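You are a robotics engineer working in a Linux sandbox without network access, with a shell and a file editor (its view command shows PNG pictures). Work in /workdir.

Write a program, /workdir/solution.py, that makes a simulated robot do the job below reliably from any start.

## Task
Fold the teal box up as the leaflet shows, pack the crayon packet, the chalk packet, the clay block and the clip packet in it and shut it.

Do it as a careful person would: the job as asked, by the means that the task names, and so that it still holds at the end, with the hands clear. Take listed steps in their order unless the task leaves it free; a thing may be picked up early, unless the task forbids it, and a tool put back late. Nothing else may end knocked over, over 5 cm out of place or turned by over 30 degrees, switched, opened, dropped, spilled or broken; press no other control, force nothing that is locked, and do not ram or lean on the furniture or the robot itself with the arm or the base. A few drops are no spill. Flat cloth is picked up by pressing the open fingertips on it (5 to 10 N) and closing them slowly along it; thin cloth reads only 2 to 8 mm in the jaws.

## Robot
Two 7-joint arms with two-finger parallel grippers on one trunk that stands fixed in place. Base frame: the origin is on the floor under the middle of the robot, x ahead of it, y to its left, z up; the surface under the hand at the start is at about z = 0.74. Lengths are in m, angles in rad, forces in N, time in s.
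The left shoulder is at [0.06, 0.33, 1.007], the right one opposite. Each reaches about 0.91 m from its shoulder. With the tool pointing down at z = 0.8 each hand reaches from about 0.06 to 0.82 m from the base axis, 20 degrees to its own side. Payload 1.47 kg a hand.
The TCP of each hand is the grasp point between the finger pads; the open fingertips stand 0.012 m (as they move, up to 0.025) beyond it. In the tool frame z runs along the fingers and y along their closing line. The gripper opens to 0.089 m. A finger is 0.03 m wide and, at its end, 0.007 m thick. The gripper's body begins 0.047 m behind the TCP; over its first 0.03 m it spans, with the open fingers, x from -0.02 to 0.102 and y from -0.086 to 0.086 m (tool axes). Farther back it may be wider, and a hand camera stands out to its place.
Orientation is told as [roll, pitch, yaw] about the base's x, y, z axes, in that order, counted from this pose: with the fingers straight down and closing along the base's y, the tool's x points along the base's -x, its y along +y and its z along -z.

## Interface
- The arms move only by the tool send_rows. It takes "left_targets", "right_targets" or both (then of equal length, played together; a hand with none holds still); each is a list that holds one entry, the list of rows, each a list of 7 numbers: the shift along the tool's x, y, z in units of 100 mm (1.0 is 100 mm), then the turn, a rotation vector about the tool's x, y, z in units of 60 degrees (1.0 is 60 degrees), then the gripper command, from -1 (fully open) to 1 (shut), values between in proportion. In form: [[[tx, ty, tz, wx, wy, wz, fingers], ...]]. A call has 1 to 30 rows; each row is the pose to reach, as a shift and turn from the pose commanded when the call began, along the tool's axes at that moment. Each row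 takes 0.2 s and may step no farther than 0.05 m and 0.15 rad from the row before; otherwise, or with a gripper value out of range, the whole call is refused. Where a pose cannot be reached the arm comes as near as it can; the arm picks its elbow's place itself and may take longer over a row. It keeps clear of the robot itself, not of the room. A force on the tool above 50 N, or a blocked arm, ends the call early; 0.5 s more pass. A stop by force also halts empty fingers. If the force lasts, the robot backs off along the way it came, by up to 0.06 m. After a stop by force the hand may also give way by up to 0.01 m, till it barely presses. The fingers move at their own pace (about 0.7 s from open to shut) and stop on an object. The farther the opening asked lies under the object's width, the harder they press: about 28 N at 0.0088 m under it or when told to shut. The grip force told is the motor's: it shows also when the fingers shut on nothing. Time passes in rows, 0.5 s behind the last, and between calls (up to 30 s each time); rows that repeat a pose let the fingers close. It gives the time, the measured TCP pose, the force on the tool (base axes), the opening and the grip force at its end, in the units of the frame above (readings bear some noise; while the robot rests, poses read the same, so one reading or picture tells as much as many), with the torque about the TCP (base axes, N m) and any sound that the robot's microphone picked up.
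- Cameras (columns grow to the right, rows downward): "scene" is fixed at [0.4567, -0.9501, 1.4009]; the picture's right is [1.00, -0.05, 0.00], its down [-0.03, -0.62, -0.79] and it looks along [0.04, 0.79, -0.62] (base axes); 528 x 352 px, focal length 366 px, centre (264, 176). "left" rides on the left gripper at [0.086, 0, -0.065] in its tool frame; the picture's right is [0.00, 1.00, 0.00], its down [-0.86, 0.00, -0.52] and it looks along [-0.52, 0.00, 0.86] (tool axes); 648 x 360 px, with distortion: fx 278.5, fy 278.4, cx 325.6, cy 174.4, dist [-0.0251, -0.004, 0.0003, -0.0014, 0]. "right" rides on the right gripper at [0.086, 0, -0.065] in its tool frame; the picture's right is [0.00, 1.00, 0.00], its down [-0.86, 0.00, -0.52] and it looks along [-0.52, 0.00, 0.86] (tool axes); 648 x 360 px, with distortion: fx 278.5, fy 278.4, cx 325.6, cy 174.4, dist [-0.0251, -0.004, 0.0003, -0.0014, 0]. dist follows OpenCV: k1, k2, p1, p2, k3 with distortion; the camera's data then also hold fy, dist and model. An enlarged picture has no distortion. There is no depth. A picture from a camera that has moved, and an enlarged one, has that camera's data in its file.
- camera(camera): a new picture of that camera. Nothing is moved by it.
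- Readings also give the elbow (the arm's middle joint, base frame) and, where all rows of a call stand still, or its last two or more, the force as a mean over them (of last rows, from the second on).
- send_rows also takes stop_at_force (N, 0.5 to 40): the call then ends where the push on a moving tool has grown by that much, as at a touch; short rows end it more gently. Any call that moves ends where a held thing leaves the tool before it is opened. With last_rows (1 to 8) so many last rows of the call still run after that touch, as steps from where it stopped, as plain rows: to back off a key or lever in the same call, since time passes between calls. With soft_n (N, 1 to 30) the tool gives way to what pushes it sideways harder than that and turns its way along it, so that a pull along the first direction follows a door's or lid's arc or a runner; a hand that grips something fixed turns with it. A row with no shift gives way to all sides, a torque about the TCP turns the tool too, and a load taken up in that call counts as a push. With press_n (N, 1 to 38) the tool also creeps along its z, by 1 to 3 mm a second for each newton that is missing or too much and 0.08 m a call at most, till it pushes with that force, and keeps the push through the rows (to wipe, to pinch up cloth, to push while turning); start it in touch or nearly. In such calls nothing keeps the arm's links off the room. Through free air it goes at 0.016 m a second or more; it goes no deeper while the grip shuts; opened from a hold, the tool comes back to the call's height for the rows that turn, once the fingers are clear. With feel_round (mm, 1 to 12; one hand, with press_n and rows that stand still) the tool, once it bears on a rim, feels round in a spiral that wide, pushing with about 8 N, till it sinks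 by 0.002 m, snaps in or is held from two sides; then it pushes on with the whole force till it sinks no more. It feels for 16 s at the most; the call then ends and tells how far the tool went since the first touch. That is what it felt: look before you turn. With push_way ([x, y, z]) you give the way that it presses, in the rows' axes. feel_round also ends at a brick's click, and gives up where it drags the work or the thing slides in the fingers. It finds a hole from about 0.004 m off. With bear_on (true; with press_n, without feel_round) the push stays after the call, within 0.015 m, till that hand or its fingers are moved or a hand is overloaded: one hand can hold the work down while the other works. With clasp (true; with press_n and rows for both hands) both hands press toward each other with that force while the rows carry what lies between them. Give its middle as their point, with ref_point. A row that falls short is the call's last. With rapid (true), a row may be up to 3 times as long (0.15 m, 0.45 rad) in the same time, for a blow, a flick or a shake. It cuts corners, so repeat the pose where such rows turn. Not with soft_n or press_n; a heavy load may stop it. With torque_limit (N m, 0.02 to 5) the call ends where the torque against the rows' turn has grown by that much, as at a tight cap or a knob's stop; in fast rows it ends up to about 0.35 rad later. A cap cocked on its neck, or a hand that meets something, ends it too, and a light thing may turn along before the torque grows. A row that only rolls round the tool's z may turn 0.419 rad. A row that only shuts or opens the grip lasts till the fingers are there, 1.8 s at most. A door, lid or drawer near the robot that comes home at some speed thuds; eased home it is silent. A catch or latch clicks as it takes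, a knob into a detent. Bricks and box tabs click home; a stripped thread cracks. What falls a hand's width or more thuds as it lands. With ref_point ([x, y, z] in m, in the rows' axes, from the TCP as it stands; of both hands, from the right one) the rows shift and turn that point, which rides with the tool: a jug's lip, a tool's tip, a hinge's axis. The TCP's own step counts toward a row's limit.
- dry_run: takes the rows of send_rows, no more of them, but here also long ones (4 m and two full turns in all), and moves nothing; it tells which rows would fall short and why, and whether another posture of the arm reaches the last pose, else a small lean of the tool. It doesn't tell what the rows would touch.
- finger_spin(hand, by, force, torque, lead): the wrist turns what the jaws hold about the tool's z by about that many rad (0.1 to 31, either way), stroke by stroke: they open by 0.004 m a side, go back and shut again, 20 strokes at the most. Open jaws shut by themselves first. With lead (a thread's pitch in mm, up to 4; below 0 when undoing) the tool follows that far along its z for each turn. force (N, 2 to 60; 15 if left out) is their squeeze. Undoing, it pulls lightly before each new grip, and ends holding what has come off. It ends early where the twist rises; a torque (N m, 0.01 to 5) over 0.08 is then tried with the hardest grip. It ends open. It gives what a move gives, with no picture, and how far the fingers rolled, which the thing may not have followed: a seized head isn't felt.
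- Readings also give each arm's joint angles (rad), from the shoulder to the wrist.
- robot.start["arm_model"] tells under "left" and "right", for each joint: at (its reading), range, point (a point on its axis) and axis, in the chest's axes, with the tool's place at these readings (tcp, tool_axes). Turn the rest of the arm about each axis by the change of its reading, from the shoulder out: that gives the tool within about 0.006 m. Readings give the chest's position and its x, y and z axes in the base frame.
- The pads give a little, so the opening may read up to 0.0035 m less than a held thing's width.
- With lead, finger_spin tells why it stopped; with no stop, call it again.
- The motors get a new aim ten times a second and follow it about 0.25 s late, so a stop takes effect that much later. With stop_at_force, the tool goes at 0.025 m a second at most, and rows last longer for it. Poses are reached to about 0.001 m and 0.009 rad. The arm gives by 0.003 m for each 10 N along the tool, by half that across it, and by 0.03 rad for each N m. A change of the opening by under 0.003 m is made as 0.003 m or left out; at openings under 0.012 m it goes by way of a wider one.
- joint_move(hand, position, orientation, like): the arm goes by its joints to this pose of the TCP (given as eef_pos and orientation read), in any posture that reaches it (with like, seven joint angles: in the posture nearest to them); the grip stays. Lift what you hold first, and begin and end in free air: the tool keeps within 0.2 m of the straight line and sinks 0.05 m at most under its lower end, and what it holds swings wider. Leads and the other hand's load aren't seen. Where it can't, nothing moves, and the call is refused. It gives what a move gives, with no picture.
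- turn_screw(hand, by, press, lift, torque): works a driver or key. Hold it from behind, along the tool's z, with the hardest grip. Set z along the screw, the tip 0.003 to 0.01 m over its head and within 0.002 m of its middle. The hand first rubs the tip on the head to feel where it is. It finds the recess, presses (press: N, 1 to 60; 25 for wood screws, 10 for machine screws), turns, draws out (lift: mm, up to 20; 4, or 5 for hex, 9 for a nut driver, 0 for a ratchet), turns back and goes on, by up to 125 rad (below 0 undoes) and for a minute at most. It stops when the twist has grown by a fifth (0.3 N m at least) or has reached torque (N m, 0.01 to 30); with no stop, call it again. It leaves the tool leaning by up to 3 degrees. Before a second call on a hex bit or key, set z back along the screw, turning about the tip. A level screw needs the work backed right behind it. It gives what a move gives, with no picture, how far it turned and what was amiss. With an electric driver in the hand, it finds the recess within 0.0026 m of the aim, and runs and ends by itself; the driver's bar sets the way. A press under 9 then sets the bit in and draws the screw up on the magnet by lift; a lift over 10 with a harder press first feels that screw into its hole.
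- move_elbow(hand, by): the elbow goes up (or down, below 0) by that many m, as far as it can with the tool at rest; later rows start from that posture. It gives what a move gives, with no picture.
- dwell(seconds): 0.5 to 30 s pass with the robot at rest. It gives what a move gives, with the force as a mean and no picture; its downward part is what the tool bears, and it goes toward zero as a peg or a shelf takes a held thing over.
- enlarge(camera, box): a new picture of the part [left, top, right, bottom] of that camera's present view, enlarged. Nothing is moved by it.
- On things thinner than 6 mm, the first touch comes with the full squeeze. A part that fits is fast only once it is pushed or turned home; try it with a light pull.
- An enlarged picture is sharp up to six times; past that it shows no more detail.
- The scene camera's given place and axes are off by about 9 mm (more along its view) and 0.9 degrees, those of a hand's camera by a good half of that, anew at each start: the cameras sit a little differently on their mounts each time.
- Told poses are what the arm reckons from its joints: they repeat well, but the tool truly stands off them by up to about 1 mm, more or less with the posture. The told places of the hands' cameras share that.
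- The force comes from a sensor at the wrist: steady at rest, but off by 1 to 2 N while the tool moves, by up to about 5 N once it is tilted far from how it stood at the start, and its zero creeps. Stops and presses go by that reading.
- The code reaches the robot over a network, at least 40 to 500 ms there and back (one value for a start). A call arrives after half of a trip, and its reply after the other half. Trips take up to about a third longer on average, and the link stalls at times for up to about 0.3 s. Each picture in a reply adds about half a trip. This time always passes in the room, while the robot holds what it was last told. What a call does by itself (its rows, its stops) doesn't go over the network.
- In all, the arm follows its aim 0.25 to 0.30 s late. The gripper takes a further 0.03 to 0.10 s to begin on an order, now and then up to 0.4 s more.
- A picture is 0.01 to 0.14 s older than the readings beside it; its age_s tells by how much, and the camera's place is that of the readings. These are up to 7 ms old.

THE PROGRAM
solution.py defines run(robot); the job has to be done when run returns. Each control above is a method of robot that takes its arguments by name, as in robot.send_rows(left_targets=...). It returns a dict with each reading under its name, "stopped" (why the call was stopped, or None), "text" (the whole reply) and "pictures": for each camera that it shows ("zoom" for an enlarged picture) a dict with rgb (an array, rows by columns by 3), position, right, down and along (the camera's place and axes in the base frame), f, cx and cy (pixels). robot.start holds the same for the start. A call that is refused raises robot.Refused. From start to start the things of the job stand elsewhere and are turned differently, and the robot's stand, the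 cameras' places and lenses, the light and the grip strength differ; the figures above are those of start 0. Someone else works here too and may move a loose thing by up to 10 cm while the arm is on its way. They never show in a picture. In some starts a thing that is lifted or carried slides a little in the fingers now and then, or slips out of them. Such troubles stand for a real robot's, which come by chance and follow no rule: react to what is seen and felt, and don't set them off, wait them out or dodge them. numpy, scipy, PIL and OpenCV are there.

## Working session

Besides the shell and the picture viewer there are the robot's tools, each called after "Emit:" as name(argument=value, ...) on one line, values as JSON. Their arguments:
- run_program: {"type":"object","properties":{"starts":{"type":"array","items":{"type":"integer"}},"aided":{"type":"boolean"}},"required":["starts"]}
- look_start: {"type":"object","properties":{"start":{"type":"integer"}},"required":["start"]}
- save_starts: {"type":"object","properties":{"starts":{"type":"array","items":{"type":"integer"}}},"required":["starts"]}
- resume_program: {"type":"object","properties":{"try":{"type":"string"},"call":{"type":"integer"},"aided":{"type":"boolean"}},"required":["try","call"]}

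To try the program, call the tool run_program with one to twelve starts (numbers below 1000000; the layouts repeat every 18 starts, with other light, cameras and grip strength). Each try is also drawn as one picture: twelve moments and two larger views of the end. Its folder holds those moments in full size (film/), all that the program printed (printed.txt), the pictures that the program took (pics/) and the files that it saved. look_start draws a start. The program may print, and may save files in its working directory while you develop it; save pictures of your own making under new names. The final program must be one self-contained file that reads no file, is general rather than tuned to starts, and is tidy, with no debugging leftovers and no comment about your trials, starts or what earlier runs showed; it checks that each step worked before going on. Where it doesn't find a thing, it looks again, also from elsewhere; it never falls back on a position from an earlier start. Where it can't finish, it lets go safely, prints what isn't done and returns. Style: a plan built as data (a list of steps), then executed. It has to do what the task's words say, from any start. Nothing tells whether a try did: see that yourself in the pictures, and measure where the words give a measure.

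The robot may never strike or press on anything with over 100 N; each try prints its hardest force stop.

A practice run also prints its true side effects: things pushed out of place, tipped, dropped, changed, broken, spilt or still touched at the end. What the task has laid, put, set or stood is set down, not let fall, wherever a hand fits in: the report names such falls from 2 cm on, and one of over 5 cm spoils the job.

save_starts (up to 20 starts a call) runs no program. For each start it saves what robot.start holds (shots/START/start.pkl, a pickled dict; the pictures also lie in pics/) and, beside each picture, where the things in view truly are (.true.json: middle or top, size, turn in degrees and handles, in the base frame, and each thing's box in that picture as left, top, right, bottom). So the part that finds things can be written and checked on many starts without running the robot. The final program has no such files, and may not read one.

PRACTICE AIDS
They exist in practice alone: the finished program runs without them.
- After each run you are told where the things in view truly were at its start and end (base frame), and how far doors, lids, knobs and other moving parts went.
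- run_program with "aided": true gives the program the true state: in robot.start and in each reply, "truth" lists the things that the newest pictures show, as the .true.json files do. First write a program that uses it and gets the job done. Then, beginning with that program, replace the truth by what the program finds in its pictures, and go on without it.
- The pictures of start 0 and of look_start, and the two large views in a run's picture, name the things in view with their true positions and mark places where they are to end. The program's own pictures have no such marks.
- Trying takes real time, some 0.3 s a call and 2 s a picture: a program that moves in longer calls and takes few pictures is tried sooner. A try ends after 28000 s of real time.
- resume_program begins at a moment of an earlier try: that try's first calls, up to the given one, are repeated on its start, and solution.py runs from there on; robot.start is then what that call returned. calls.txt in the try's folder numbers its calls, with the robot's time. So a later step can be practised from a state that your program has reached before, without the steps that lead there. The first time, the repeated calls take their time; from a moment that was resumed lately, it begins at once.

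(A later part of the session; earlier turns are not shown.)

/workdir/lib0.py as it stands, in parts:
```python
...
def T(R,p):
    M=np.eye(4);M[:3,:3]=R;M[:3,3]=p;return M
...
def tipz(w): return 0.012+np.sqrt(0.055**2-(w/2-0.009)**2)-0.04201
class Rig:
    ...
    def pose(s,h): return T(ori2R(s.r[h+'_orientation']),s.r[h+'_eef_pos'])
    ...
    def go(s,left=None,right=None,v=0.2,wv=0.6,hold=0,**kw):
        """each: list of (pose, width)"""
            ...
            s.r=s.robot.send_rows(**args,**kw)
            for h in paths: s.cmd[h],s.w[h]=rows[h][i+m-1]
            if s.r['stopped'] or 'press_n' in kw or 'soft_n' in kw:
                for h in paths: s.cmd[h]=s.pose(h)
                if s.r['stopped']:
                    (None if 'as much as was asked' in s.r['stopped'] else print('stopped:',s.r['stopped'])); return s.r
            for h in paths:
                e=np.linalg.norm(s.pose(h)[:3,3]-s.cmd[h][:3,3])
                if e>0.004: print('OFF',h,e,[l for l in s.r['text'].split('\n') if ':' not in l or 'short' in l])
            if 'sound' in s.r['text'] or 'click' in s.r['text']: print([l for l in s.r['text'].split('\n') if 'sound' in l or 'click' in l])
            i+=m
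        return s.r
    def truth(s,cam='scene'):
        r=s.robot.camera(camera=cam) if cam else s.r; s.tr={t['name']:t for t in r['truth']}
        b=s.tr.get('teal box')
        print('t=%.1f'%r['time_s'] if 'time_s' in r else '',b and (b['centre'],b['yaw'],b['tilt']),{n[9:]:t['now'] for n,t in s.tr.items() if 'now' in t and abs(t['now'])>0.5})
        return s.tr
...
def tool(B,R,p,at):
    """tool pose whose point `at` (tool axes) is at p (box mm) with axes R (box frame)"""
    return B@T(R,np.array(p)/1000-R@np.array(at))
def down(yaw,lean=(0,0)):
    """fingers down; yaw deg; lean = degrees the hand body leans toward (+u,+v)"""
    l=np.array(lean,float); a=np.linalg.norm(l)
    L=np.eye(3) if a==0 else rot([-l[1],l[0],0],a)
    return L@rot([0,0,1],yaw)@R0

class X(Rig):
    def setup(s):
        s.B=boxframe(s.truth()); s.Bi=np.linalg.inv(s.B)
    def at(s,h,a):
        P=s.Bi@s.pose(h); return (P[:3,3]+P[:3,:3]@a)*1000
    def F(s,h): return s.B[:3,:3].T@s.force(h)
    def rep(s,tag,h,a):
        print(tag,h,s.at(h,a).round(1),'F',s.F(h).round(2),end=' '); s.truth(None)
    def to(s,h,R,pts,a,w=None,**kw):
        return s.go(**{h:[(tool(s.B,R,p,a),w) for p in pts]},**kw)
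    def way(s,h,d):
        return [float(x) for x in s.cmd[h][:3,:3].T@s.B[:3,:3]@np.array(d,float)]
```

Emit:
run_program(starts=[7], aided=true)

```text
start 7: the program ran to its end; ended at 93 s after 70 calls; force stops 0; side effects: art box is still touched; picture: runs/012_start7/film.png
truly, at the start (base frame, m): teal box middle [0.507, -0.209, 0.741], turned -177.0 degrees; crayon packet middle [0.619, 0.173, 0.757], turned 141.0 degrees; teal box inside top [0.507, -0.211, 0.743], turned -177.0 degrees; chalk packet middle [0.549, 0.23, 0.759], turned 141.0 degrees; clay block middle [0.537, 0.072, 0.758], turned 141.0 degrees; clip packet middle [0.467, 0.129, 0.758], turned 141.0 degrees; order board middle [0.543, 0.151, 0.744], turned 141.0 degrees; teal box right side middle [0.379, -0.216, 0.741], turned to -0.0 degrees (shut 90.0, open 0.0); teal box right front ear middle [0.373, -0.103, 0.742], turned to -0.0 degrees (shut 90.0, open 0.0); teal box front wall middle [0.501, -0.096, 0.742], turned to -0.0 degrees (shut 90.0, open 0.0); teal box right back ear middle [0.385, -0.328, 0.741], turned to 0.0 degrees (shut 90.0, open 0.0); teal box wall top middle [0.5, -0.066, 0.741], turned to 0.0 degrees (shut 90.0, open 0.0); teal box back wall middle [0.512, -0.322, 0.742], turned to 0.0 degrees (shut 90.0, open 0.0); teal box inner wall middle [0.498, -0.037, 0.741], turned to 0.0 degrees (shut 90.0, open 0.0); teal box left side middle [0.635, -0.203, 0.741], turned to -0.0 degrees (shut 90.0, open 0.0); teal box left front ear middle [0.629, -0.09, 0.742], turned to -0.0 degrees (shut 90.0, open 0.0)
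truly, at the end (base frame, m): teal box middle [0.512, -0.213, 0.741], turned -178.0 degrees; crayon packet middle [0.619, 0.173, 0.757], turned 141.0 degrees; teal box inside top [0.512, -0.215, 0.743], turned -178.0 degrees; chalk packet middle [0.549, 0.23, 0.759], turned 141.0 degrees; clay block middle [0.537, 0.072, 0.758], turned 141.0 degrees; clip packet middle [0.467, 0.129, 0.758], turned 141.0 degrees; teal box right side middle [0.384, -0.218, 0.742], turned to -0.0 degrees (shut 90.0, open 0.0); teal box left side middle [0.64, -0.208, 0.742], turned to 0.1 degrees (shut 90.0, open 0.0); teal box left front ear middle [0.636, -0.095, 0.742], turned to 0.1 degrees (shut 90.0, open 0.0); teal box front wall middle [0.508, -0.1, 0.742], turned to 0.1 degrees (shut 90.0, open 0.0); teal box right front ear middle [0.38, -0.105, 0.742], turned to 0.1 degrees (shut 90.0, open 0.0); teal box right back ear middle [0.389, -0.33, 0.742], turned to 0.1 degrees (shut 90.0, open 0.0); teal box wall top middle [0.507, -0.07, 0.742], turned to -0.0 degrees (shut 90.0, open 0.0); teal box inner wall middle [0.505, -0.041, 0.742], turned to -0.0 degrees (shut 90.0, open 0.0); teal box back wall middle [0.517, -0.326, 0.742], turned to 0.0 degrees (shut 90.0, open 0.0); teal box left back ear middle [0.645, -0.32, 0.742], turned to 0.0 degrees (shut 90.0, open 0.0)
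truly, parts that move: teal box right side turns from 90 (shut) to 0 (open) degrees: -0 at the start, -0.1 to 0.1 on the way, -0 at the end; teal box right front ear turns from 90 (shut) to 0 (open) degrees: -0 at the start, -0 to 0.1 on the way, 0.1 at the end; teal box front wall turns from 90 (shut) to 0 (open) degrees: -0 at the start, -0 to 0.1 on the way, 0.1 at the end; teal box right back ear turns from 90 (shut) to 0 (open) degrees: 0 at the start, 0 to 0.1 on the way, 0.1 at the end; teal box wall top turns from 90 (shut) to 0 (open) degrees: 0 at the start, 0 to 0 on the way, -0 at the end; teal box back wall turns from 90 (shut) to 0 (open) degrees: 0 at the start, 0 to 0 on the way, 0 at the end; teal box inner wall turns from 90 (shut) to 0 (open) degrees: 0 at the start, 0 to 0 on the way, -0 at the end; teal box left side turns from 90 (shut) to 0 (open) degrees: -0 at the start, -0 to 0.1 on the way, 0.1 at the end
4.5   -0.8    0.2] F [-1.28  0.47  1.5 ] t=55.9 ([0.512, -0.212, 0.741], -178.0, 0) {}
('in', 3) right [-153.7    0.1    0.4] F [-0.1   0.01  0.  ] t=56.9 ([0.512, -0.212, 0.741], -178.0, 0) {}
('up', 1) right [-153.2   -0.     0.8] F [-0.11 -0.09 -0.1 ] t=57.9 ([0.512, -0.212, 0.741], -178.0, 0) {}
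('up', 2) right [-153.4   -0.     2.2] F [-0.01 -0.1  -0.1 ] t=58.8 ([0.512, -0.212, 0.741], -178.0, 0) {}
('up', 3) right [-153.4   -0.     3.4] F [-0.2   0.01 -0.3 ] t=59.8 ([0.512, -0.212, 0.741], -178.0, 0) {}
('up', 4) right [-153.    -0.1    4.7] F [-0.2  -0.09 -0.1 ] t=60.8 ([0.512, -0.212, 0.741], -178.0, 0) {}
('up', 6) right [-153.3   -0.1    6. ] F [-0.11 -0.09 -0.2 ] t=61.8 ([0.512, -0.213, 0.741], -178.0, 0) {}
('up', 8) right [-152.8    0.     8.3] F [-0.3   0.02  0.1 ] t=62.8 ([0.512, -0.213, 0.741], -178.0, 0) {}
left left [90.3 49.6  1.4] F [-5.73  5.31 34.7 ] t=63.8 ([0.512, -0.213, 0.741], -178.0, 0) {}
== pad
touch right [-160.5   -0.4    0.6] F [-0.01 -0.2   0.6 ] t=68.8 ([0.512, -0.213, 0.741], -178.0, 0) {}
0.3 right [-157.9   -0.2    0.6] F [ 0.39 -0.12  1.3 ] t=70.7 ([0.512, -0.213, 0.741], -178.0, 0) {}
1.0 right [-154.6   -0.7    0.8] F [-0.3   0.02  0.1 ] t=73.1 ([0.512, -0.213, 0.741], -178.0, 0) {}
1.7 right [-149.1    1.4    2.4] F [-0.23  1.41  2.3 ] t=76.8 ([0.512, -0.213, 0.741], -178.0, 0) {}
2.4 right [-152.5   -0.1    1.1] F [-0.5   0.03  0.2 ] t=80.8 ([0.512, -0.213, 0.741], -178.0, 0) {}
('in', 1) right [-155.6   -0.5    0.5] F [-1.18  0.36  2.3 ] t=84.2 ([0.512, -0.213, 0.741], -178.0, 0) {}
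('in', 2) right [-153.9   -1.2    0.6] F [0.01 0.2  0.3 ] t=85.2 ([0.512, -0.213, 0.741], -178.0, 0) {}
('in', 3) right [-153.3   -0.3    0.5] F [-1.16  0.86  1.6 ] t=86.1 ([0.512, -0.213, 0.741], -178.0, 0) {}
('up', 1) right [-152.9   -0.6    0.7] F [-0.78  0.34  0.  ] t=87.1 ([0.512, -0.213, 0.741], -178.0, 0) {}
('up', 2) right [-152.9   -0.7    1.9] F [-0.19  0.11  0.  ] t=88.1 ([0.512, -0.213, 0.741], -178.0, 0) {}
('up', 3) right [-152.4   -1.     3.1] F [-0.2   0.01  0.2 ] t=89.1 ([0.512, -0.213, 0.741], -178.0, 0) {}
('up', 4) right [-152.5   -0.3    3.8] F [-0.48  0.33 -0.2 ] t=90.1 ([0.512, -0.213, 0.741], -178.0, 0) {}
('up', 6) right [-152.5   -1.1    6.2] F [-0.39  0.22  0.  ] t=91.1 ([0.512, -0.213, 0.741], -178.0, 0) {}
('up', 8) right [-153.1   -0.7    7.6] F [-0.6   0.03  0.1 ] t=92.1 ([0.512, -0.213, 0.741], -178.0, 0) {}
left left [91.3 49.2  1.5] F [-3.55  2.99 33.5 ] t=92.8 ([0.512, -0.213, 0.741], -178.0, 0) {}
```

```bash
cd /workdir; d=$(ls -d runs/*/ | tail -1); head -28 $d/printed.txt
```

```text
 ([0.507, -0.209, 0.741], -177.0, 0) {}
OFF left 0.005834465118033933 ['left hand out of reach, approached as far as the arm can: row 14 (row 14: the arm is stretched; short by 0.007 m and 0.017 rad)']
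OFF left 0.006649556704248862 []
press left [87.7 51.9  1.2] F [-7.67  7.21 25.76] t=8.8 ([0.509, -0.211, 0.741], -177.0, 0) {}
== outer
touch right [-160.9   -0.2    0. ] F [ 0.05 -1.    2.  ] t=11.2 ([0.51, -0.211, 0.741], -177.0, 0) {}
0.3 right [-157.3   -0.2    0.1] F [ 0.1  -0.01  0.4 ] t=13.1 ([0.51, -0.211, 0.741], -177.0, 0) {}
1.0 right [-151.2    0.5    2.2] F [ 0.77 -0.54  1.7 ] t=16.2 ([0.51, -0.211, 0.741], -177.0, 0) {}
1.7 right [-153.9   -0.2    0.7] F [-0.39  0.12 -0.1 ] t=19.3 ([0.51, -0.212, 0.741], -177.0, 0) {}
2.4 right [-151.5    0.5    2.2] F [ 0.2  -0.01  0.1 ] t=22.5 ([0.51, -0.212, 0.741], -177.0, 0) {}
('in', 1) right [-151.     0.1    0.6] F [-1.29  0.17  2.1 ] t=26.8 ([0.511, -0.212, 0.741], -178.0, 0) {}
('in', 2) right [-149.7    0.     1.9] F [-3.97  0.61  7.1 ] t=27.8 ([0.511, -0.212, 0.741], -178.0, 0) {}
('in', 3) right [-149.2   -0.     2.2] F [-4.38  0.43  7.5 ] t=28.8 ([0.511, -0.212, 0.741], -178.0, 0) {}
('up', 1) right [-149.1   -0.     2.2] F [-4.28  0.42  7.6 ] t=29.8 ([0.511, -0.212, 0.741], -178.0, 0) {}
('up', 2) right [-148.9   -0.2    2.8] F [-1.79  0.19  3.2 ] t=30.8 ([0.511, -0.212, 0.741], -178.0, 0) {}
('up', 3) right [-148.4   -0.5    3.2] F [-0.11 -0.19  0.  ] t=31.8 ([0.511, -0.212, 0.741], -178.0, 0) {}
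('up', 4) right [-148.3   -0.6    3.7] F [-0.01 -0.1   0.  ] t=32.8 ([0.511, -0.212, 0.741], -178.0, 0) {}
('up', 6) right [-147.8   -0.4    5.8] F [-0.28  0.32 -0.3 ] t=33.7 ([0.511, -0.212, 0.741], -178.0, 0) {}
('up', 8) right [-148.7   -0.2    8.2] F [-0.3   0.02 -0.2 ] t=34.7 ([0.511, -0.212, 0.741], -178.0, 0) {}
left left [89.4 50.5  1.1] F [-6.04  5.12 33.8 ] t=35.5 ([0.511, -0.212, 0.741], -178.0, 0) {}
== narrow
touch right [-159.8   -0.3    0.4] F [-0.01 -0.1   0.1 ] t=40.4 ([0.511, -0.212, 0.741], -178.0, 0) {}
0.3 right [-158.3    0.     0.7] F [-0.21 -0.19  0.  ] t=42.3 ([0.511, -0.212, 0.741], -178.0, 0) {}
1.0 right [-157.3   -0.     0.6] F [ 0.49 -0.13  0.3 ] t=44.1 ([0.511, -0.212, 0.741], -178.0, 0) {}
1.7 right [-149.3   -0.5    1.3] F [-2.14 -0.69 -0.1 ] t=47.5 ([0.511, -0.212, 0.741], -178.0, 0) {}
2.4 right [-149.1   -0.7    2.2] F [-1.6   0.08  0.  ] t=51.3 ([0.511, -0.212, 0.741], -178.0, 0) {}
('in', 1) right [-156.    -0.2    0.3] F [0.01 0.2  0.3 ] t=54.9 ([0.512, -0.212, 0.741], -178.0, 0) {}
('in', 2) right [-154.5   -0.8    0.2] F [-1.28  0.47  1.5 ] t=55.9 ([0.512, -0.212, 0.741], -178.0, 0) {}
```

```bash
cd /workdir; cat >> lib0.py <<'E'
    def hold(s,h,N=20,k=0.2,rows=10):
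        p=s.pose(h)[:3,3]; rad=np.array([p[0]-0.06,p[1]-(0.33 if h=='left' else -0.33),0]); rad/=np.linalg.norm(rad)
        d=np.array([0,0,-1.])-k*rad; d/=np.linalg.norm(d)
        return s.go(**{h:[(None,None)]},hold=rows,press_n=N,bear_on=True,push_way=[float(x) for x in s.cmd[h][:3,:3].T@d])
E
cat > body.py <<'E'
def run(robot):
    g=X(robot); g.setup()
    tip=np.array([0,0,tipz(0)])
    RL=down(90,(0,0))
    R=down(0); a=np.array([-0.015,0,tipz(0)])
    g.go(left=[(tool(g.B,RL,[60,50,120],tip),0)],right=[(tool(g.B,R,[-162,0,120],a),0)])
    g.go(left=[(tool(g.B,RL,[60,50,6],tip),0)],right=[(tool(g.B,R,[-160,0,1.3],a),0)])
    g.hold('left',22)
    g.rep('press','left',tip)
    for N in (5,8):
        g.to('right',R,[[-159,0,1.0]],a,v=0.03)
        g.rep('start','right',a)
        p=g.at('right',a); r=53; p[2]=0.8
        def arc(t): return np.array([p[0]+r*(1-np.cos(np.radians(t))),p[1],p[2]+r*(np.sin(np.radians(t)))])
        g.to('right',R,[arc(t) for t in [0]*8+[1,2,3,4.5,6,8,10,12,14,16,18,20,22.5,25,27.5,30,32.5,35,37.5,40,42,44]],a,v=0.05,press_n=N,push_way=g.way('right',[1,0,0]))
        g.rep('45','right',a); g.rep('left','left',tip)
        if g.tr['teal box right side']['now']>5: break
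        g.to('right',R,[[-162,0,30]],a)
    else: return
    u,_,z=g.at('right',a)
    for u in [x for x in (-132,-125,-115,-108,-103) if x>u]:
        g.to('right',R,[[u,0,z]],a,v=0.03,hold=2); g.rep(u,'right',a)
    for u in (-106,-110,-115,-120,-130,-145,-160):
        g.to('right',R,[[u,0,z]],a,v=0.03,hold=2); g.rep(u,'right',a)
    for i in range(2):
        g.r=robot.dwell(seconds=5); g.truth(None)
    g.rep('left','left',tip)
    robot.camera(camera='right'); robot.camera(camera='left')
E
cat lib0.py body.py > solution.py
```

```text
(no output)
```

Emit:
run_program(starts=[7], aided=true)

```text
start 7: the program ran to its end; ended at 27 s after 10 calls; force stops 0; side effects: art box is still touched; picture: runs/013_start7/film.png
truly, at the start (base frame, m): teal box middle [0.507, -0.209, 0.741], turned -177.0 degrees; crayon packet middle [0.619, 0.173, 0.757], turned 141.0 degrees; teal box inside top [0.507, -0.211, 0.743], turned -177.0 degrees; chalk packet middle [0.549, 0.23, 0.759], turned 141.0 degrees; clay block middle [0.537, 0.072, 0.758], turned 141.0 degrees; clip packet middle [0.467, 0.129, 0.758], turned 141.0 degrees; order board middle [0.543, 0.151, 0.744], turned 141.0 degrees; teal box right side middle [0.379, -0.216, 0.741], turned to -0.0 degrees (shut 90.0, open 0.0); teal box right front ear middle [0.373, -0.103, 0.742], turned to -0.0 degrees (shut 90.0, open 0.0); teal box front wall middle [0.501, -0.096, 0.742], turned to -0.0 degrees (shut 90.0, open 0.0); teal box right back ear middle [0.385, -0.328, 0.741], turned to 0.0 degrees (shut 90.0, open 0.0); teal box wall top middle [0.5, -0.066, 0.741], turned to 0.0 degrees (shut 90.0, open 0.0); teal box back wall middle [0.512, -0.322, 0.742], turned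 to 0.0 degrees (shut 90.0, open 0.0); teal box inner wall middle [0.498, -0.037, 0.741], turned to 0.0 degrees (shut 90.0, open 0.0); teal box left side middle [0.635, -0.203, 0.741], turned to -0.0 degrees (shut 90.0, open 0.0); teal box left front ear middle [0.629, -0.09, 0.742], turned to -0.0 degrees (shut 90.0, open 0.0)
truly, at the end (base frame, m): teal box middle [0.51, -0.21, 0.741], turned -177.0 degrees; crayon packet middle [0.619, 0.173, 0.757], turned 141.0 degrees; teal box inside top [0.51, -0.212, 0.743], turned -177.0 degrees; chalk packet middle [0.549, 0.23, 0.759], turned 141.0 degrees; clay block middle [0.537, 0.072, 0.758], turned 141.0 degrees; clip packet middle [0.467, 0.129, 0.758], turned 141.0 degrees; teal box right side middle [0.382, -0.218, 0.742], turned to 0.2 degrees (shut 90.0, open 0.0); teal box left side middle [0.637, -0.203, 0.741], turned to 0.0 degrees (shut 90.0, open 0.0); teal box front wall middle [0.503, -0.097, 0.742], turned to 0.0 degrees (shut 90.0, open 0.0); teal box left front ear middle [0.631, -0.09, 0.742], turned to 0.0 degrees (shut 90.0, open 0.0); teal box wall top middle [0.501, -0.067, 0.742], turned to -0.0 degrees (shut 90.0, open 0.0); teal box right front ear middle [0.375, -0.106, 0.742], turned to 0.0 degrees (shut 90.0, open 0.0); teal box right back ear middle [0.388, -0.33, 0.742], turned to 0.0 degrees (shut 90.0, open 0.0); teal box inner wall middle [0.499, -0.038, 0.742], turned to -0.0 degrees (shut 90.0, open 0.0); teal box back wall middle [0.516, -0.323, 0.741], turned to 0.0 degrees (shut 90.0, open 0.0); teal box left back ear middle [0.644, -0.315, 0.742], turned to 0.0 degrees (shut 90.0, open 0.0)
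truly, parts that move: teal box right side turns from 90 (shut) to 0 (open) degrees: -0 at the start, -0 to 1.2 on the way, 0.2 at the end; teal box right front ear turns from 90 (shut) to 0 (open) degrees: -0 at the start, -0 to -0 on the way, 0 at the end; teal box front wall turns from 90 (shut) to 0 (open) degrees: -0 at the start, -0 to -0 on the way, 0 at the end; teal box right back ear turns from 90 (shut) to 0 (open) degrees: 0 at the start, 0 to 0 on the way, 0 at the end; teal box wall top turns from 90 (shut) to 0 (open) degrees: 0 at the start, 0 to 0 on the way, -0 at the end; teal box back wall turns from 90 (shut) to 0 (open) degrees: 0 at the start, 0 to 0 on the way, 0 at the end; teal box inner wall turns from 90 (shut) to 0 (open) degrees: 0 at the start, 0 to 0 on the way, -0 at the end; teal box left side turns from 90 (shut) to 0 (open) degrees: -0 at the start, -0 to -0 on the way, 0 at the end
 ([0.507, -0.209, 0.741], -177.0, 0) {}
press left [59.3 50.1  1.3] F [-3.69  4.   18.11] t=9.2 ([0.507, -0.209, 0.741], -177.0, 0) {}
start right [-159.4    0.4    1.5] F [-0.11 -0.09 -0.2 ] t=10.0 ([0.507, -0.209, 0.741], -177.0, 0) {}
45 right [-105.1    0.6   37.6] F [-0.01 -0.2  -0.2 ] t=16.6 ([0.508, -0.21, 0.741], -177.0, 0) {'right side': 1.2}
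left left [59.9 49.7  1.4] F [-4.    4.01 23.9 ] t=16.6 ([0.508, -0.21, 0.741], -177.0, 0) {'right side': 1.2}
start right [-158.2   -0.8    1.2] F [-0.49  0.23  0.1 ] t=19.2 ([0.508, -0.21, 0.741], -177.0, 0) {'right side': 1.2}
45 right [-91.8  -1.5  38.2] F [-0.01 -0.1  -0.2 ] t=25.8 ([0.51, -0.21, 0.741], -177.0, 0) {}
left left [61.4 49.2  1.4] F [-1.11  1.76 22.4 ] t=25.8 ([0.51, -0.21, 0.741], -177.0, 0) {}
```

```bash
cd /workdir; cat > body.py <<'E'
def run(robot):
    g=X(robot); g.setup()
    tip=np.array([0,0,tipz(0)])
    RL=down(90,(0,0))
    R=down(0); a=np.array([-0.015,0,tipz(0)])
    g.go(left=[(tool(g.B,RL,[60,50,120],tip),0)],right=[(tool(g.B,R,[-162,0,120],a),0)])
    g.go(left=[(tool(g.B,RL,[60,50,6],tip),0)],right=[(tool(g.B,R,[-160,0,1.3],a),0)])
    g.hold('left',25,k=0.4)
    g.rep('press','left',tip)
    u=-155.;z=0.3;N=6
    g.to('right',R,[[u,0,z]],a,v=0.03,hold=1)
    for i in range(6):
        f=-g.F('right')[0]; u+=np.clip((N-f)/3.5,-1,1.2)
        g.to('right',R,[[u,0,z]],a,v=0.03); g.rep((round(u,1),z),'right',a)
        if -g.F('right')[0]>N-1: break
    for dz in [1,1,1,1,2,2,2,2,2,2,2,3,3,3,3,3,3]:
        f=-g.F('right')[0]; u+=np.clip((N-f)/5,-1,1)+dz*(z+dz/2)/np.sqrt(53**2-(z+dz/2)**2); z+=dz
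        g.to('right',R,[[u,0,z]],a,v=0.03); g.rep((round(u,1),z),'right',a)
        if -g.F('right')[0]<0.6 and z>4: break
    g.rep('left','left',tip)
E
cat lib0.py body.py > solution.py
```

```text
(no output)
```

Emit:
run_program(starts=[7], aided=true)

```text
start 7: the program ran to its end; ended at 16 s after 14 calls; force stops 0; side effects: art box is still touched; picture: runs/014_start7/film.png
truly, at the start (base frame, m): teal box middle [0.507, -0.209, 0.741], turned -177.0 degrees; crayon packet middle [0.619, 0.173, 0.757], turned 141.0 degrees; teal box inside top [0.507, -0.211, 0.743], turned -177.0 degrees; chalk packet middle [0.549, 0.23, 0.759], turned 141.0 degrees; clay block middle [0.537, 0.072, 0.758], turned 141.0 degrees; clip packet middle [0.467, 0.129, 0.758], turned 141.0 degrees; order board middle [0.543, 0.151, 0.744], turned 141.0 degrees; teal box right side middle [0.379, -0.216, 0.741], turned to -0.0 degrees (shut 90.0, open 0.0); teal box right front ear middle [0.373, -0.103, 0.742], turned to -0.0 degrees (shut 90.0, open 0.0); teal box front wall middle [0.501, -0.096, 0.742], turned to -0.0 degrees (shut 90.0, open 0.0); teal box right back ear middle [0.385, -0.328, 0.741], turned to 0.0 degrees (shut 90.0, open 0.0); teal box wall top middle [0.5, -0.066, 0.741], turned to 0.0 degrees (shut 90.0, open 0.0); teal box back wall middle [0.512, -0.322, 0.742], turned to 0.0 degrees (shut 90.0, open 0.0); teal box inner wall middle [0.498, -0.037, 0.741], turned to 0.0 degrees (shut 90.0, open 0.0); teal box left side middle [0.635, -0.203, 0.741], turned to -0.0 degrees (shut 90.0, open 0.0); teal box left front ear middle [0.629, -0.09, 0.742], turned to -0.0 degrees (shut 90.0, open 0.0)
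truly, at the end (base frame, m): teal box middle [0.507, -0.209, 0.741], turned -177.0 degrees; crayon packet middle [0.619, 0.173, 0.757], turned 141.0 degrees; teal box inside top [0.507, -0.211, 0.743], turned -177.0 degrees; chalk packet middle [0.549, 0.23, 0.759], turned 141.0 degrees; clay block middle [0.537, 0.072, 0.758], turned 141.0 degrees; clip packet middle [0.467, 0.129, 0.758], turned 141.0 degrees; teal box right side middle [0.379, -0.216, 0.742], turned to 1.1 degrees (shut 90.0, open 0.0); teal box front wall middle [0.501, -0.096, 0.741], turned to 0.0 degrees (shut 90.0, open 0.0); teal box left side middle [0.635, -0.202, 0.741], turned to 0.0 degrees (shut 90.0, open 0.0); teal box left front ear middle [0.629, -0.09, 0.742], turned to 0.0 degrees (shut 90.0, open 0.0); teal box wall top middle [0.499, -0.066, 0.742], turned to -0.0 degrees (shut 90.0, open 0.0); teal box right back ear middle [0.385, -0.328, 0.742], turned to 0.0 degrees (shut 90.0, open 0.0); teal box right front ear middle [0.373, -0.103, 0.742], turned to 0.0 degrees (shut 90.0, open 0.0); teal box inner wall middle [0.498, -0.037, 0.742], turned to -0.0 degrees (shut 90.0, open 0.0); teal box back wall middle [0.513, -0.322, 0.742], turned to 0.0 degrees (shut 90.0, open 0.0); teal box left back ear middle [0.641, -0.315, 0.742], turned to 0.0 degrees (shut 90.0, open 0.0)
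truly, parts that move: teal box right side turns from 90 (shut) to 0 (open) degrees: -0 at the start, -0 to 3.4 on the way, 1.1 at the end; teal box right front ear turns from 90 (shut) to 0 (open) degrees: -0 at the start, -0 to -0 on the way, 0 at the end; teal box front wall turns from 90 (shut) to 0 (open) degrees: -0 at the start, -0 to -0 on the way, 0 at the end; teal box right back ear turns from 90 (shut) to 0 (open) degrees: 0 at the start, 0 to 0 on the way, 0 at the end; teal box wall top turns from 90 (shut) to 0 (open) degrees: 0 at the start, 0 to 0 on the way, -0 at the end; teal box back wall turns from 90 (shut) to 0 (open) degrees: 0 at the start, 0 to 0 on the way, 0 at the end; teal box inner wall turns from 90 (shut) to 0 (open) degrees: 0 at the start, 0 to 0 on the way, -0 at the end; teal box left side turns from 90 (shut) to 0 (open) degrees: -0 at the start, -0 to -0 on the way, 0 at the end
 ([0.507, -0.209, 0.741], -177.0, 0) {}
press left [58.3 51.   1.4] F [ 0.79 -1.06 18.58] t=7.8 ([0.507, -0.209, 0.741], -177.0, 0) {}
(np.float64(-153.8), 0.3) right [-154.7   -0.7    0.8] F [-0.1   0.01  0.2 ] t=9.6 ([0.507, -0.209, 0.741], -177.0, 0) {}
(np.float64(-152.6), 0.3) right [-154.6   -0.3    0.7] F [-2.51 -0.17 -0.2 ] t=10.3 ([0.507, -0.209, 0.741], -177.0, 0) {}
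(np.float64(-151.6), 0.3) right [-154.7   -0.2    0.5] F [-4.82 -0.35  1.3 ] t=11.1 ([0.507, -0.209, 0.741], -177.0, 0) {}
(np.float64(-151.3), 0.3) right [-154.4    0.     0.3] F [-6.7   0.15  2.4 ] t=11.9 ([0.507, -0.209, 0.741], -177.0, 0) {}
(np.float64(-151.4), 1.3) right [-154.4   -0.     0.6] F [-5.38  0.58 -0.1 ] t=12.7 ([0.507, -0.209, 0.741], -177.0, 0) {}
(np.float64(-151.2), 2.3) right [-154.4   -0.     1.7] F [-5.29  0.38 -0.1 ] t=13.5 ([0.507, -0.209, 0.741], -177.0, 0) {'right side': 1.7}
(np.float64(-151.0), 3.3) right [-154.3   -0.1    2. ] F [-4.89  0.36 -0.5 ] t=14.3 ([0.507, -0.209, 0.741], -177.0, 0) {'right side': 2.0}
(np.float64(-150.7), 4.3) right [-154.3   -0.3    3.3] F [-4.59  0.24 -1.3 ] t=15.1 ([0.507, -0.209, 0.741], -177.0, 0) {'right side': 3.4}
(np.float64(-150.3), 6.3) right [-151.     0.1    6.5] F [-0.28  0.32 -0.3 ] t=16.1 ([0.507, -0.209, 0.741], -177.0, 0) {'right side': 1.1}
left left [58.4 51.   1.4] F [ 1.59 -2.19 26.2 ] t=16.1 ([0.507, -0.209, 0.741], -177.0, 0) {'right side': 1.1}
```

```bash
cd /workdir; cat > body.py <<'E'
def run(robot):
    g=X(robot); g.setup()
    tip=np.array([0,0,tipz(0)])
    RL=down(90,(0,0))
    R=down(0); a=np.array([-0.015,0,tipz(0)])
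    g.go(left=[(tool(g.B,RL,[60,20,120],tip),0)],right=[(tool(g.B,R,[-162,0,120],a),0)])
    g.go(left=[(tool(g.B,RL,[60,20,6],tip),0)],right=[(tool(g.B,R,[-160,0,1.3],a),0)])
    g.hold('left',35,k=0.4)
    g.rep('press','left',tip)
    u=-154.;z=0.6;N=12
    g.to('right',R,[[u,0,z]],a,v=0.03,hold=1)
    for i in range(8):
        f=-g.F('right')[0]; u+=np.clip((N-f)/3,-1,2)
        g.to('right',R,[[u,0,z]],a,v=0.03); g.rep((round(float(u),1),z),'right',a)
        if -g.F('right')[0]>N-1: break
    for dz in [1,1,1,1,1,1,1,1,2,2,2,2,2,2,3,3,3,3,3,3]:
        if z>10: N=8
        if z>20: N=5
        f=-g.F('right')[0]; u+=np.clip((N-f)/5,-1,1)+dz*(z+dz/2)/np.sqrt(53**2-(z+dz/2)**2); z+=dz
        g.to('right',R,[[u,0,z]],a,v=0.03); g.rep((round(float(u),1),round(z,1)),'right',a)
        if -g.F('right')[0]<0.6 and z>4: break
    g.rep('left','left',tip)
E
cat lib0.py body.py > solution.py
```

```text
(no output)
```

Emit:
run_program(starts=[7], aided=true)

```text
start 7: the program ran to its end; ended at 19 s after 17 calls; force stops 0; side effects: art box is still touched; picture: runs/015_start7/film.png
truly, at the start (base frame, m): teal box middle [0.507, -0.209, 0.741], turned -177.0 degrees; crayon packet middle [0.619, 0.173, 0.757], turned 141.0 degrees; teal box inside top [0.507, -0.211, 0.743], turned -177.0 degrees; chalk packet middle [0.549, 0.23, 0.759], turned 141.0 degrees; clay block middle [0.537, 0.072, 0.758], turned 141.0 degrees; clip packet middle [0.467, 0.129, 0.758], turned 141.0 degrees; order board middle [0.543, 0.151, 0.744], turned 141.0 degrees; teal box right side middle [0.379, -0.216, 0.741], turned to -0.0 degrees (shut 90.0, open 0.0); teal box right front ear middle [0.373, -0.103, 0.742], turned to -0.0 degrees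 (shut 90.0, open 0.0); teal box front wall middle [0.501, -0.096, 0.742], turned to -0.0 degrees (shut 90.0, open 0.0); teal box right back ear middle [0.385, -0.328, 0.741], turned to 0.0 degrees (shut 90.0, open 0.0); teal box wall top middle [0.5, -0.066, 0.741], turned to 0.0 degrees (shut 90.0, open 0.0); teal box back wall middle [0.512, -0.322, 0.742], turned to 0.0 degrees (shut 90.0, open 0.0); teal box inner wall middle [0.498, -0.037, 0.741], turned to 0.0 degrees (shut 90.0, open 0.0); teal box left side middle [0.635, -0.203, 0.741], turned to -0.0 degrees (shut 90.0, open 0.0); teal box left front ear middle [0.629, -0.09, 0.742], turned to -0.0 degrees (shut 90.0, open 0.0)
truly, at the end (base frame, m): teal box middle [0.526, -0.209, 0.741], turned -176.0 degrees; crayon packet middle [0.619, 0.173, 0.757], turned 141.0 degrees; teal box inside top [0.526, -0.21, 0.743], turned -176.0 degrees; chalk packet middle [0.549, 0.23, 0.759], turned 141.0 degrees; clay block middle [0.537, 0.072, 0.758], turned 141.0 degrees; clip packet middle [0.467, 0.129, 0.758], turned 141.0 degrees; teal box right side middle [0.398, -0.217, 0.742], turned to 0.8 degrees (shut 90.0, open 0.0); teal box front wall middle [0.518, -0.096, 0.742], turned to 0.0 degrees (shut 90.0, open 0.0); teal box left side middle [0.654, -0.2, 0.742], turned to 0.0 degrees (shut 90.0, open 0.0); teal box wall top middle [0.516, -0.066, 0.742], turned to -0.0 degrees (shut 90.0, open 0.0); teal box left front ear middle [0.646, -0.088, 0.742], turned to 0.0 degrees (shut 90.0, open 0.0); teal box right front ear middle [0.391, -0.105, 0.742], turned to 0.0 degrees (shut 90.0, open 0.0); teal box right back ear middle [0.406, -0.33, 0.742], turned to 0.0 degrees (shut 90.0, open 0.0); teal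 box inner wall middle [0.514, -0.037, 0.742], turned to -0.0 degrees (shut 90.0, open 0.0); teal box back wall middle [0.534, -0.322, 0.741], turned to 0.0 degrees (shut 90.0, open 0.0); teal box left back ear middle [0.661, -0.312, 0.742], turned to 0.0 degrees (shut 90.0, open 0.0)
truly, parts that move: teal box right side turns from 90 (shut) to 0 (open) degrees: -0 at the start, -0 to 0.8 on the way, 0.8 at the end; teal box right front ear turns from 90 (shut) to 0 (open) degrees: -0 at the start, -0 to -0 on the way, 0 at the end; teal box front wall turns from 90 (shut) to 0 (open) degrees: -0 at the start, -0 to -0 on the way, 0 at the end; teal box right back ear turns from 90 (shut) to 0 (open) degrees: 0 at the start, 0 to 0 on the way, 0 at the end; teal box wall top turns from 90 (shut) to 0 (open) degrees: 0 at the start, 0 to 0 on the way, -0 at the end; teal box back wall turns from 90 (shut) to 0 (open) degrees: 0 at the start, 0 to 0 on the way, 0 at the end; teal box inner wall turns from 90 (shut) to 0 (open) degrees: 0 at the start, 0 to 0 on the way, -0 at the end; teal box left side turns from 90 (shut) to 0 (open) degrees: -0 at the start, -0 to -0 on the way, 0 at the end
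 ([0.507, -0.209, 0.741], -177.0, 0) {}
OFF left 0.014843533860421317 ['left hand out of reach, approached as far as the arm can: row 14 (row 14: the arm is stretched; short by 0.015 m and 0.052 rad)']
OFF left 0.015322924331143633 []
stopped: stopped in row 11 (left hand): the arm was blocked; the commanded pose is now the measured one
press left [58.8 37.9  2.1] F [-0.37 -0.59 21.7 ] t=8.8 ([0.507, -0.209, 0.741], -177.0, 0) {}
(-152.0, 0.6) right [-153.4   -0.7    0.5] F [-2.02 -0.39  0.2 ] t=10.8 ([0.508, -0.209, 0.741], -177.0, 0) {}
(-150.0, 0.6) right [-151.4    0.     0.3] F [-1.71 -0.21 -0.8 ] t=11.6 ([0.51, -0.209, 0.741], -177.0, 0) {}
(-148.0, 0.6) right [-148.9    0.1    0.4] F [-2.82 -0.35  0.5 ] t=12.4 ([0.512, -0.209, 0.741], -177.0, 0) {}
(-146.0, 0.6) right [-147.4   -0.1    0.3] F [-2.04 -0.69 -0.5 ] t=13.2 ([0.514, -0.209, 0.741], -177.0, 0) {}
(-144.0, 0.6) right [-144.8    0.1    0.7] F [-2.43 -0.57  0.7 ] t=14.0 ([0.517, -0.209, 0.741], -177.0, 0) {}
(-142.0, 0.6) right [-142.8   -0.4    0.5] F [-2.63 -0.56  0.2 ] t=14.7 ([0.518, -0.209, 0.741], -177.0, 0) {}
(-140.0, 0.6) right [-141.     0.1    0.7] F [-2.11 -0.19  0.1 ] t=15.5 ([0.52, -0.208, 0.741], -177.0, 0) {}
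(-138.0, 0.6) right [-139.4    0.2    0.6] F [-2.61 -0.16  0.  ] t=16.3 ([0.522, -0.208, 0.741], -177.0, 0) {}
(-137.0, 1.6) right [-138.1   -0.7    1.4] F [-2.44 -0.67 -0.2 ] t=17.1 ([0.523, -0.208, 0.741], -177.0, 0) {}
(-135.9, 2.6) right [-136.9    0.1    2.7] F [-2.1   0.01 -0.1 ] t=17.9 ([0.524, -0.208, 0.741], -177.0, 0) {'right side': 0.7}
(-134.9, 3.6) right [-136.7   -0.2    3.5] F [-2.4   0.03 -0.1 ] t=18.7 ([0.525, -0.209, 0.741], -177.0, 0) {'right side': 0.7}
(-133.8, 4.6) right [-133.8    0.1    5. ] F [-0.12 -0.39  0.  ] t=19.5 ([0.526, -0.209, 0.741], -176.0, 0) {'right side': 0.8}
left left [59.3 37.9  1.9] F [1.01 0.15 2.9 ] t=19.5 ([0.526, -0.209, 0.741], -176.0, 0) {'right side': 0.8}
```

```bash
cd /workdir; sed -i 's/\[60,20,/[20,60,/g' body.py; cat lib0.py body.py > solution.py
```

```text
(no output)
```

Emit:
run_program(starts=[7], aided=true)

```text
start 7: the program ran to its end; ended at 21 s after 20 calls; force stops 0; side effects: art box is still touched; picture: runs/016_start7/film.png
truly, at the start (base frame, m): teal box middle [0.507, -0.209, 0.741], turned -177.0 degrees; crayon packet middle [0.619, 0.173, 0.757], turned 141.0 degrees; teal box inside top [0.507, -0.211, 0.743], turned -177.0 degrees; chalk packet middle [0.549, 0.23, 0.759], turned 141.0 degrees; clay block middle [0.537, 0.072, 0.758], turned 141.0 degrees; clip packet middle [0.467, 0.129, 0.758], turned 141.0 degrees; order board middle [0.543, 0.151, 0.744], turned 141.0 degrees; teal box right side middle [0.379, -0.216, 0.741], turned to -0.0 degrees (shut 90.0, open 0.0); teal box right front ear middle [0.373, -0.103, 0.742], turned to -0.0 degrees (shut 90.0, open 0.0); teal box front wall middle [0.501, -0.096, 0.742], turned to -0.0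 degrees (shut 90.0, open 0.0); teal box right back ear middle [0.385, -0.328, 0.741], turned to 0.0 degrees (shut 90.0, open 0.0); teal box wall top middle [0.5, -0.066, 0.741], turned to 0.0 degrees (shut 90.0, open 0.0); teal box back wall middle [0.512, -0.322, 0.742], turned to 0.0 degrees (shut 90.0, open 0.0); teal box inner wall middle [0.498, -0.037, 0.741], turned to 0.0 degrees (shut 90.0, open 0.0); teal box left side middle [0.635, -0.203, 0.741], turned to -0.0 degrees (shut 90.0, open 0.0); teal box left front ear middle [0.629, -0.09, 0.742], turned to -0.0 degrees (shut 90.0, open 0.0)
truly, at the end (base frame, m): teal box middle [0.508, -0.209, 0.741], turned -177.0 degrees; crayon packet middle [0.619, 0.173, 0.757], turned 141.0 degrees; teal box inside top [0.508, -0.211, 0.743], turned -177.0 degrees; chalk packet middle [0.549, 0.23, 0.759], turned 141.0 degrees; clay block middle [0.537, 0.072, 0.758], turned 141.0 degrees; clip packet middle [0.467, 0.129, 0.758], turned 141.0 degrees; teal box right side middle [0.38, -0.217, 0.741], turned to 0.0 degrees (shut 90.0, open 0.0); teal box front wall middle [0.502, -0.096, 0.741], turned to 0.1 degrees (shut 90.0, open 0.0); teal box wall top middle [0.5, -0.066, 0.742], turned to -0.0 degrees (shut 90.0, open 0.0); teal box inner wall middle [0.498, -0.037, 0.742], turned to -0.0 degrees (shut 90.0, open 0.0); teal box right front ear middle [0.374, -0.104, 0.742], turned to 0.0 degrees (shut 90.0, open 0.0); teal box left front ear middle [0.629, -0.089, 0.742], turned to 0.0 degrees (shut 90.0, open 0.0); teal box right back ear middle [0.387, -0.329, 0.742], turned to 0.0 degrees (shut 90.0, open 0.0); teal box left side middle [0.636, -0.202, 0.741], turned to 0.0 degrees (shut 90.0, open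 0.0); teal box back wall middle [0.515, -0.322, 0.741], turned to 0.0 degrees (shut 90.0, open 0.0); teal box left back ear middle [0.643, -0.314, 0.742], turned to 0.0 degrees (shut 90.0, open 0.0)
truly, parts that move: teal box right side turns from 90 (shut) to 0 (open) degrees: -0 at the start, -0 to 12.1 on the way, 0 at the end; teal box right front ear turns from 90 (shut) to 0 (open) degrees: -0 at the start, -0 to -0 on the way, 0 at the end; teal box front wall turns from 90 (shut) to 0 (open) degrees: -0 at the start, -0 to 0.1 on the way, 0.1 at the end; teal box right back ear turns from 90 (shut) to 0 (open) degrees: 0 at the start, 0 to 0 on the way, 0 at the end; teal box wall top turns from 90 (shut) to 0 (open) degrees: 0 at the start, 0 to 0 on the way, -0 at the end; teal box back wall turns from 90 (shut) to 0 (open) degrees: 0 at the start, 0 to 0 on the way, 0 at the end; teal box inner wall turns from 90 (shut) to 0 (open) degrees: 0 at the start, 0 to 0 on the way, -0 at the end; teal box left side turns from 90 (shut) to 0 (open) degrees: -0 at the start, -0 to -0 on the way, 0 at the end
press left [18.2 60.7  1.4] F [-0.41 -0.11 25.08] t=7.7 ([0.507, -0.209, 0.741], -177.0, 0) {}
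(-152.0, 0.6) right [-154.6    0.1    0.8] F [-2.78  0.45  0.7 ] t=9.7 ([0.507, -0.209, 0.741], -177.0, 0) {}
OFF right 0.004331806663561248 []
(-150.0, 0.6) right [-154.5    0.     0.3] F [-6.35  1.13  2.  ] t=10.5 ([0.507, -0.209, 0.741], -177.0, 0) {}
OFF right 0.006014689786890134 []
(-148.1, 0.6) right [-154.5   -0.     0.2] F [-11.9    0.32   7.6 ] t=11.2 ([0.507, -0.209, 0.741], -177.0, 0) {}
OFF right 0.006045472231705792 []
(-148.1, 1.6) right [-154.4   -0.     0.3] F [-10.25   1.14   3.4 ] t=12.0 ([0.507, -0.209, 0.741], -177.0, 0) {}
OFF right 0.006428917246194404 []
(-147.7, 2.6) right [-154.3   -0.3    0.9] F [-8.39  2.24 -0.5 ] t=12.8 ([0.507, -0.209, 0.741], -177.0, 0) {'right side': 0.9}
OFF right 0.006858609624038655 []
(-146.9, 3.6) right [-154.    -0.3    2.1] F [-9.31  1.89 -0.6 ] t=13.6 ([0.507, -0.209, 0.741], -177.0, 0) {'right side': 2.2}
OFF right 0.0075040078597701475 []
(-146.3, 4.6) right [-153.9   -0.4    2.1] F [-10.59   0.45  -0.2 ] t=14.4 ([0.507, -0.209, 0.741], -177.0, 0) {'right side': 2.1}
OFF right 0.008100283109126255 []
(-145.9, 5.6) right [-154.1   -0.7    3.1] F [-10.19   0.53  -1.  ] t=15.2 ([0.507, -0.209, 0.741], -177.0, 0) {'right side': 3.2}
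OFF right 0.008347042159238163 []
(-145.4, 6.6) right [-153.8   -0.7    3.8] F [-9.88  0.72 -1.  ] t=16.0 ([0.507, -0.209, 0.741], -177.0, 0) {'right side': 4.2}
OFF right 0.008670097361879694 []
(-144.9, 7.6) right [-153.6   -1.2    4.8] F [-10.05  -0.67  -1.2 ] t=16.8 ([0.508, -0.209, 0.741], -177.0, 0) {'right side': 5.1}
OFF right 0.009239154747887402 []
(-144.3, 8.6) right [-153.4   -1.3    5. ] F [-11.92  -0.08  -1.  ] t=17.5 ([0.508, -0.209, 0.741], -177.0, 0) {'right side': 5.4}
OFF right 0.008737899238015325 []
(-143.9, 10.6) right [-152.6   -1.3    7.3] F [-11.65  -0.69  -1.3 ] t=18.3 ([0.508, -0.209, 0.741], -177.0, 0) {'right side': 7.9}
OFF right 0.008210254774849253 []
(-144.2, 12.6) right [-152.4   -1.5    9.7] F [-10.55  -0.65  -1.8 ] t=19.1 ([0.508, -0.209, 0.741], -177.0, 0) {'right side': 10.4}
OFF right 0.008162595134494665 []
(-144.2, 14.6) right [-152.1   -1.8   11.3] F [-10.67  -1.04  -2.1 ] t=19.9 ([0.508, -0.209, 0.741], -177.0, 0) {'right side': 12.1}
(-144.1, 16.6) right [-145.2    0.5   16.9] F [ 0.11  0.09 -0.1 ] t=20.7 ([0.508, -0.209, 0.741], -177.0, 0) {}
left left [18.9 60.8  1.3] F [ 0.57 -0.53 37.9 ] t=20.7 ([0.508, -0.209, 0.741], -177.0, 0) {}
```

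```bash
cd /workdir; sed -i "s/if e>0.004:/if e>0.016:/" lib0.py; cat > body.py <<'E'
def run(robot):
    g=X(robot); g.setup()
    tip=np.array([0,0,tipz(0)])
    for name,R,a,w,N0 in (('pad',down(-90,(-3,0)),np.array([0,-0.0445,tipz(.089)]),.089,10),('outer',down(-90),np.array([0,0.006,tipz(0)]),0,10),('narrow',down(0),np.array([-0.015,0,tipz(0)]),0,18)):
      print('==',name)
      g.to('right',R,[[-166,0,40]],a,w)
      g.to('right',R,[[-162,0,1.3]],a,w)
      u=-154.;z=0.3;N=N0
      g.to('right',R,[[u,0,z]],a,v=0.03,hold=1)
      for i in range(8):
        f=-g.F('right')[0]; u+=np.clip((N-f)/2,-1,3)
        g.to('right',R,[[u,0,z]],a,v=0.03); g.rep((round(float(u),1),z),'right',a)
        if -g.F('right')[0]>N-1.5 or g.at('right',a)[2]>2.3: break
      for dz in [2,2,2,2,2,2,2,2,2,2,3,3,3,3,3,3]:
        if z>24: N=N0*0.7
        f=-g.F('right')[0]; u+=np.clip((N-f)/3,-1,1)+dz*(z+dz/2)/np.sqrt(53**2-(z+dz/2)**2); z+=dz
        g.to('right',R,[[u,0,z]],a,v=0.03); g.rep((round(float(u),1),round(z,1)),'right',a)
        if -g.F('right')[0]<0.8 and z>4: break
      else: break
      g.rep('left','left',tip)
E
cat lib0.py body.py > solution.py; cat runs/016_start7/calls.txt | head -5
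```

```text
1 0.1 s camera
2 3.5 s send_rows
3 4.9 s send_rows
4 7.7 s send_rows
5 8.9 s send_rows
```

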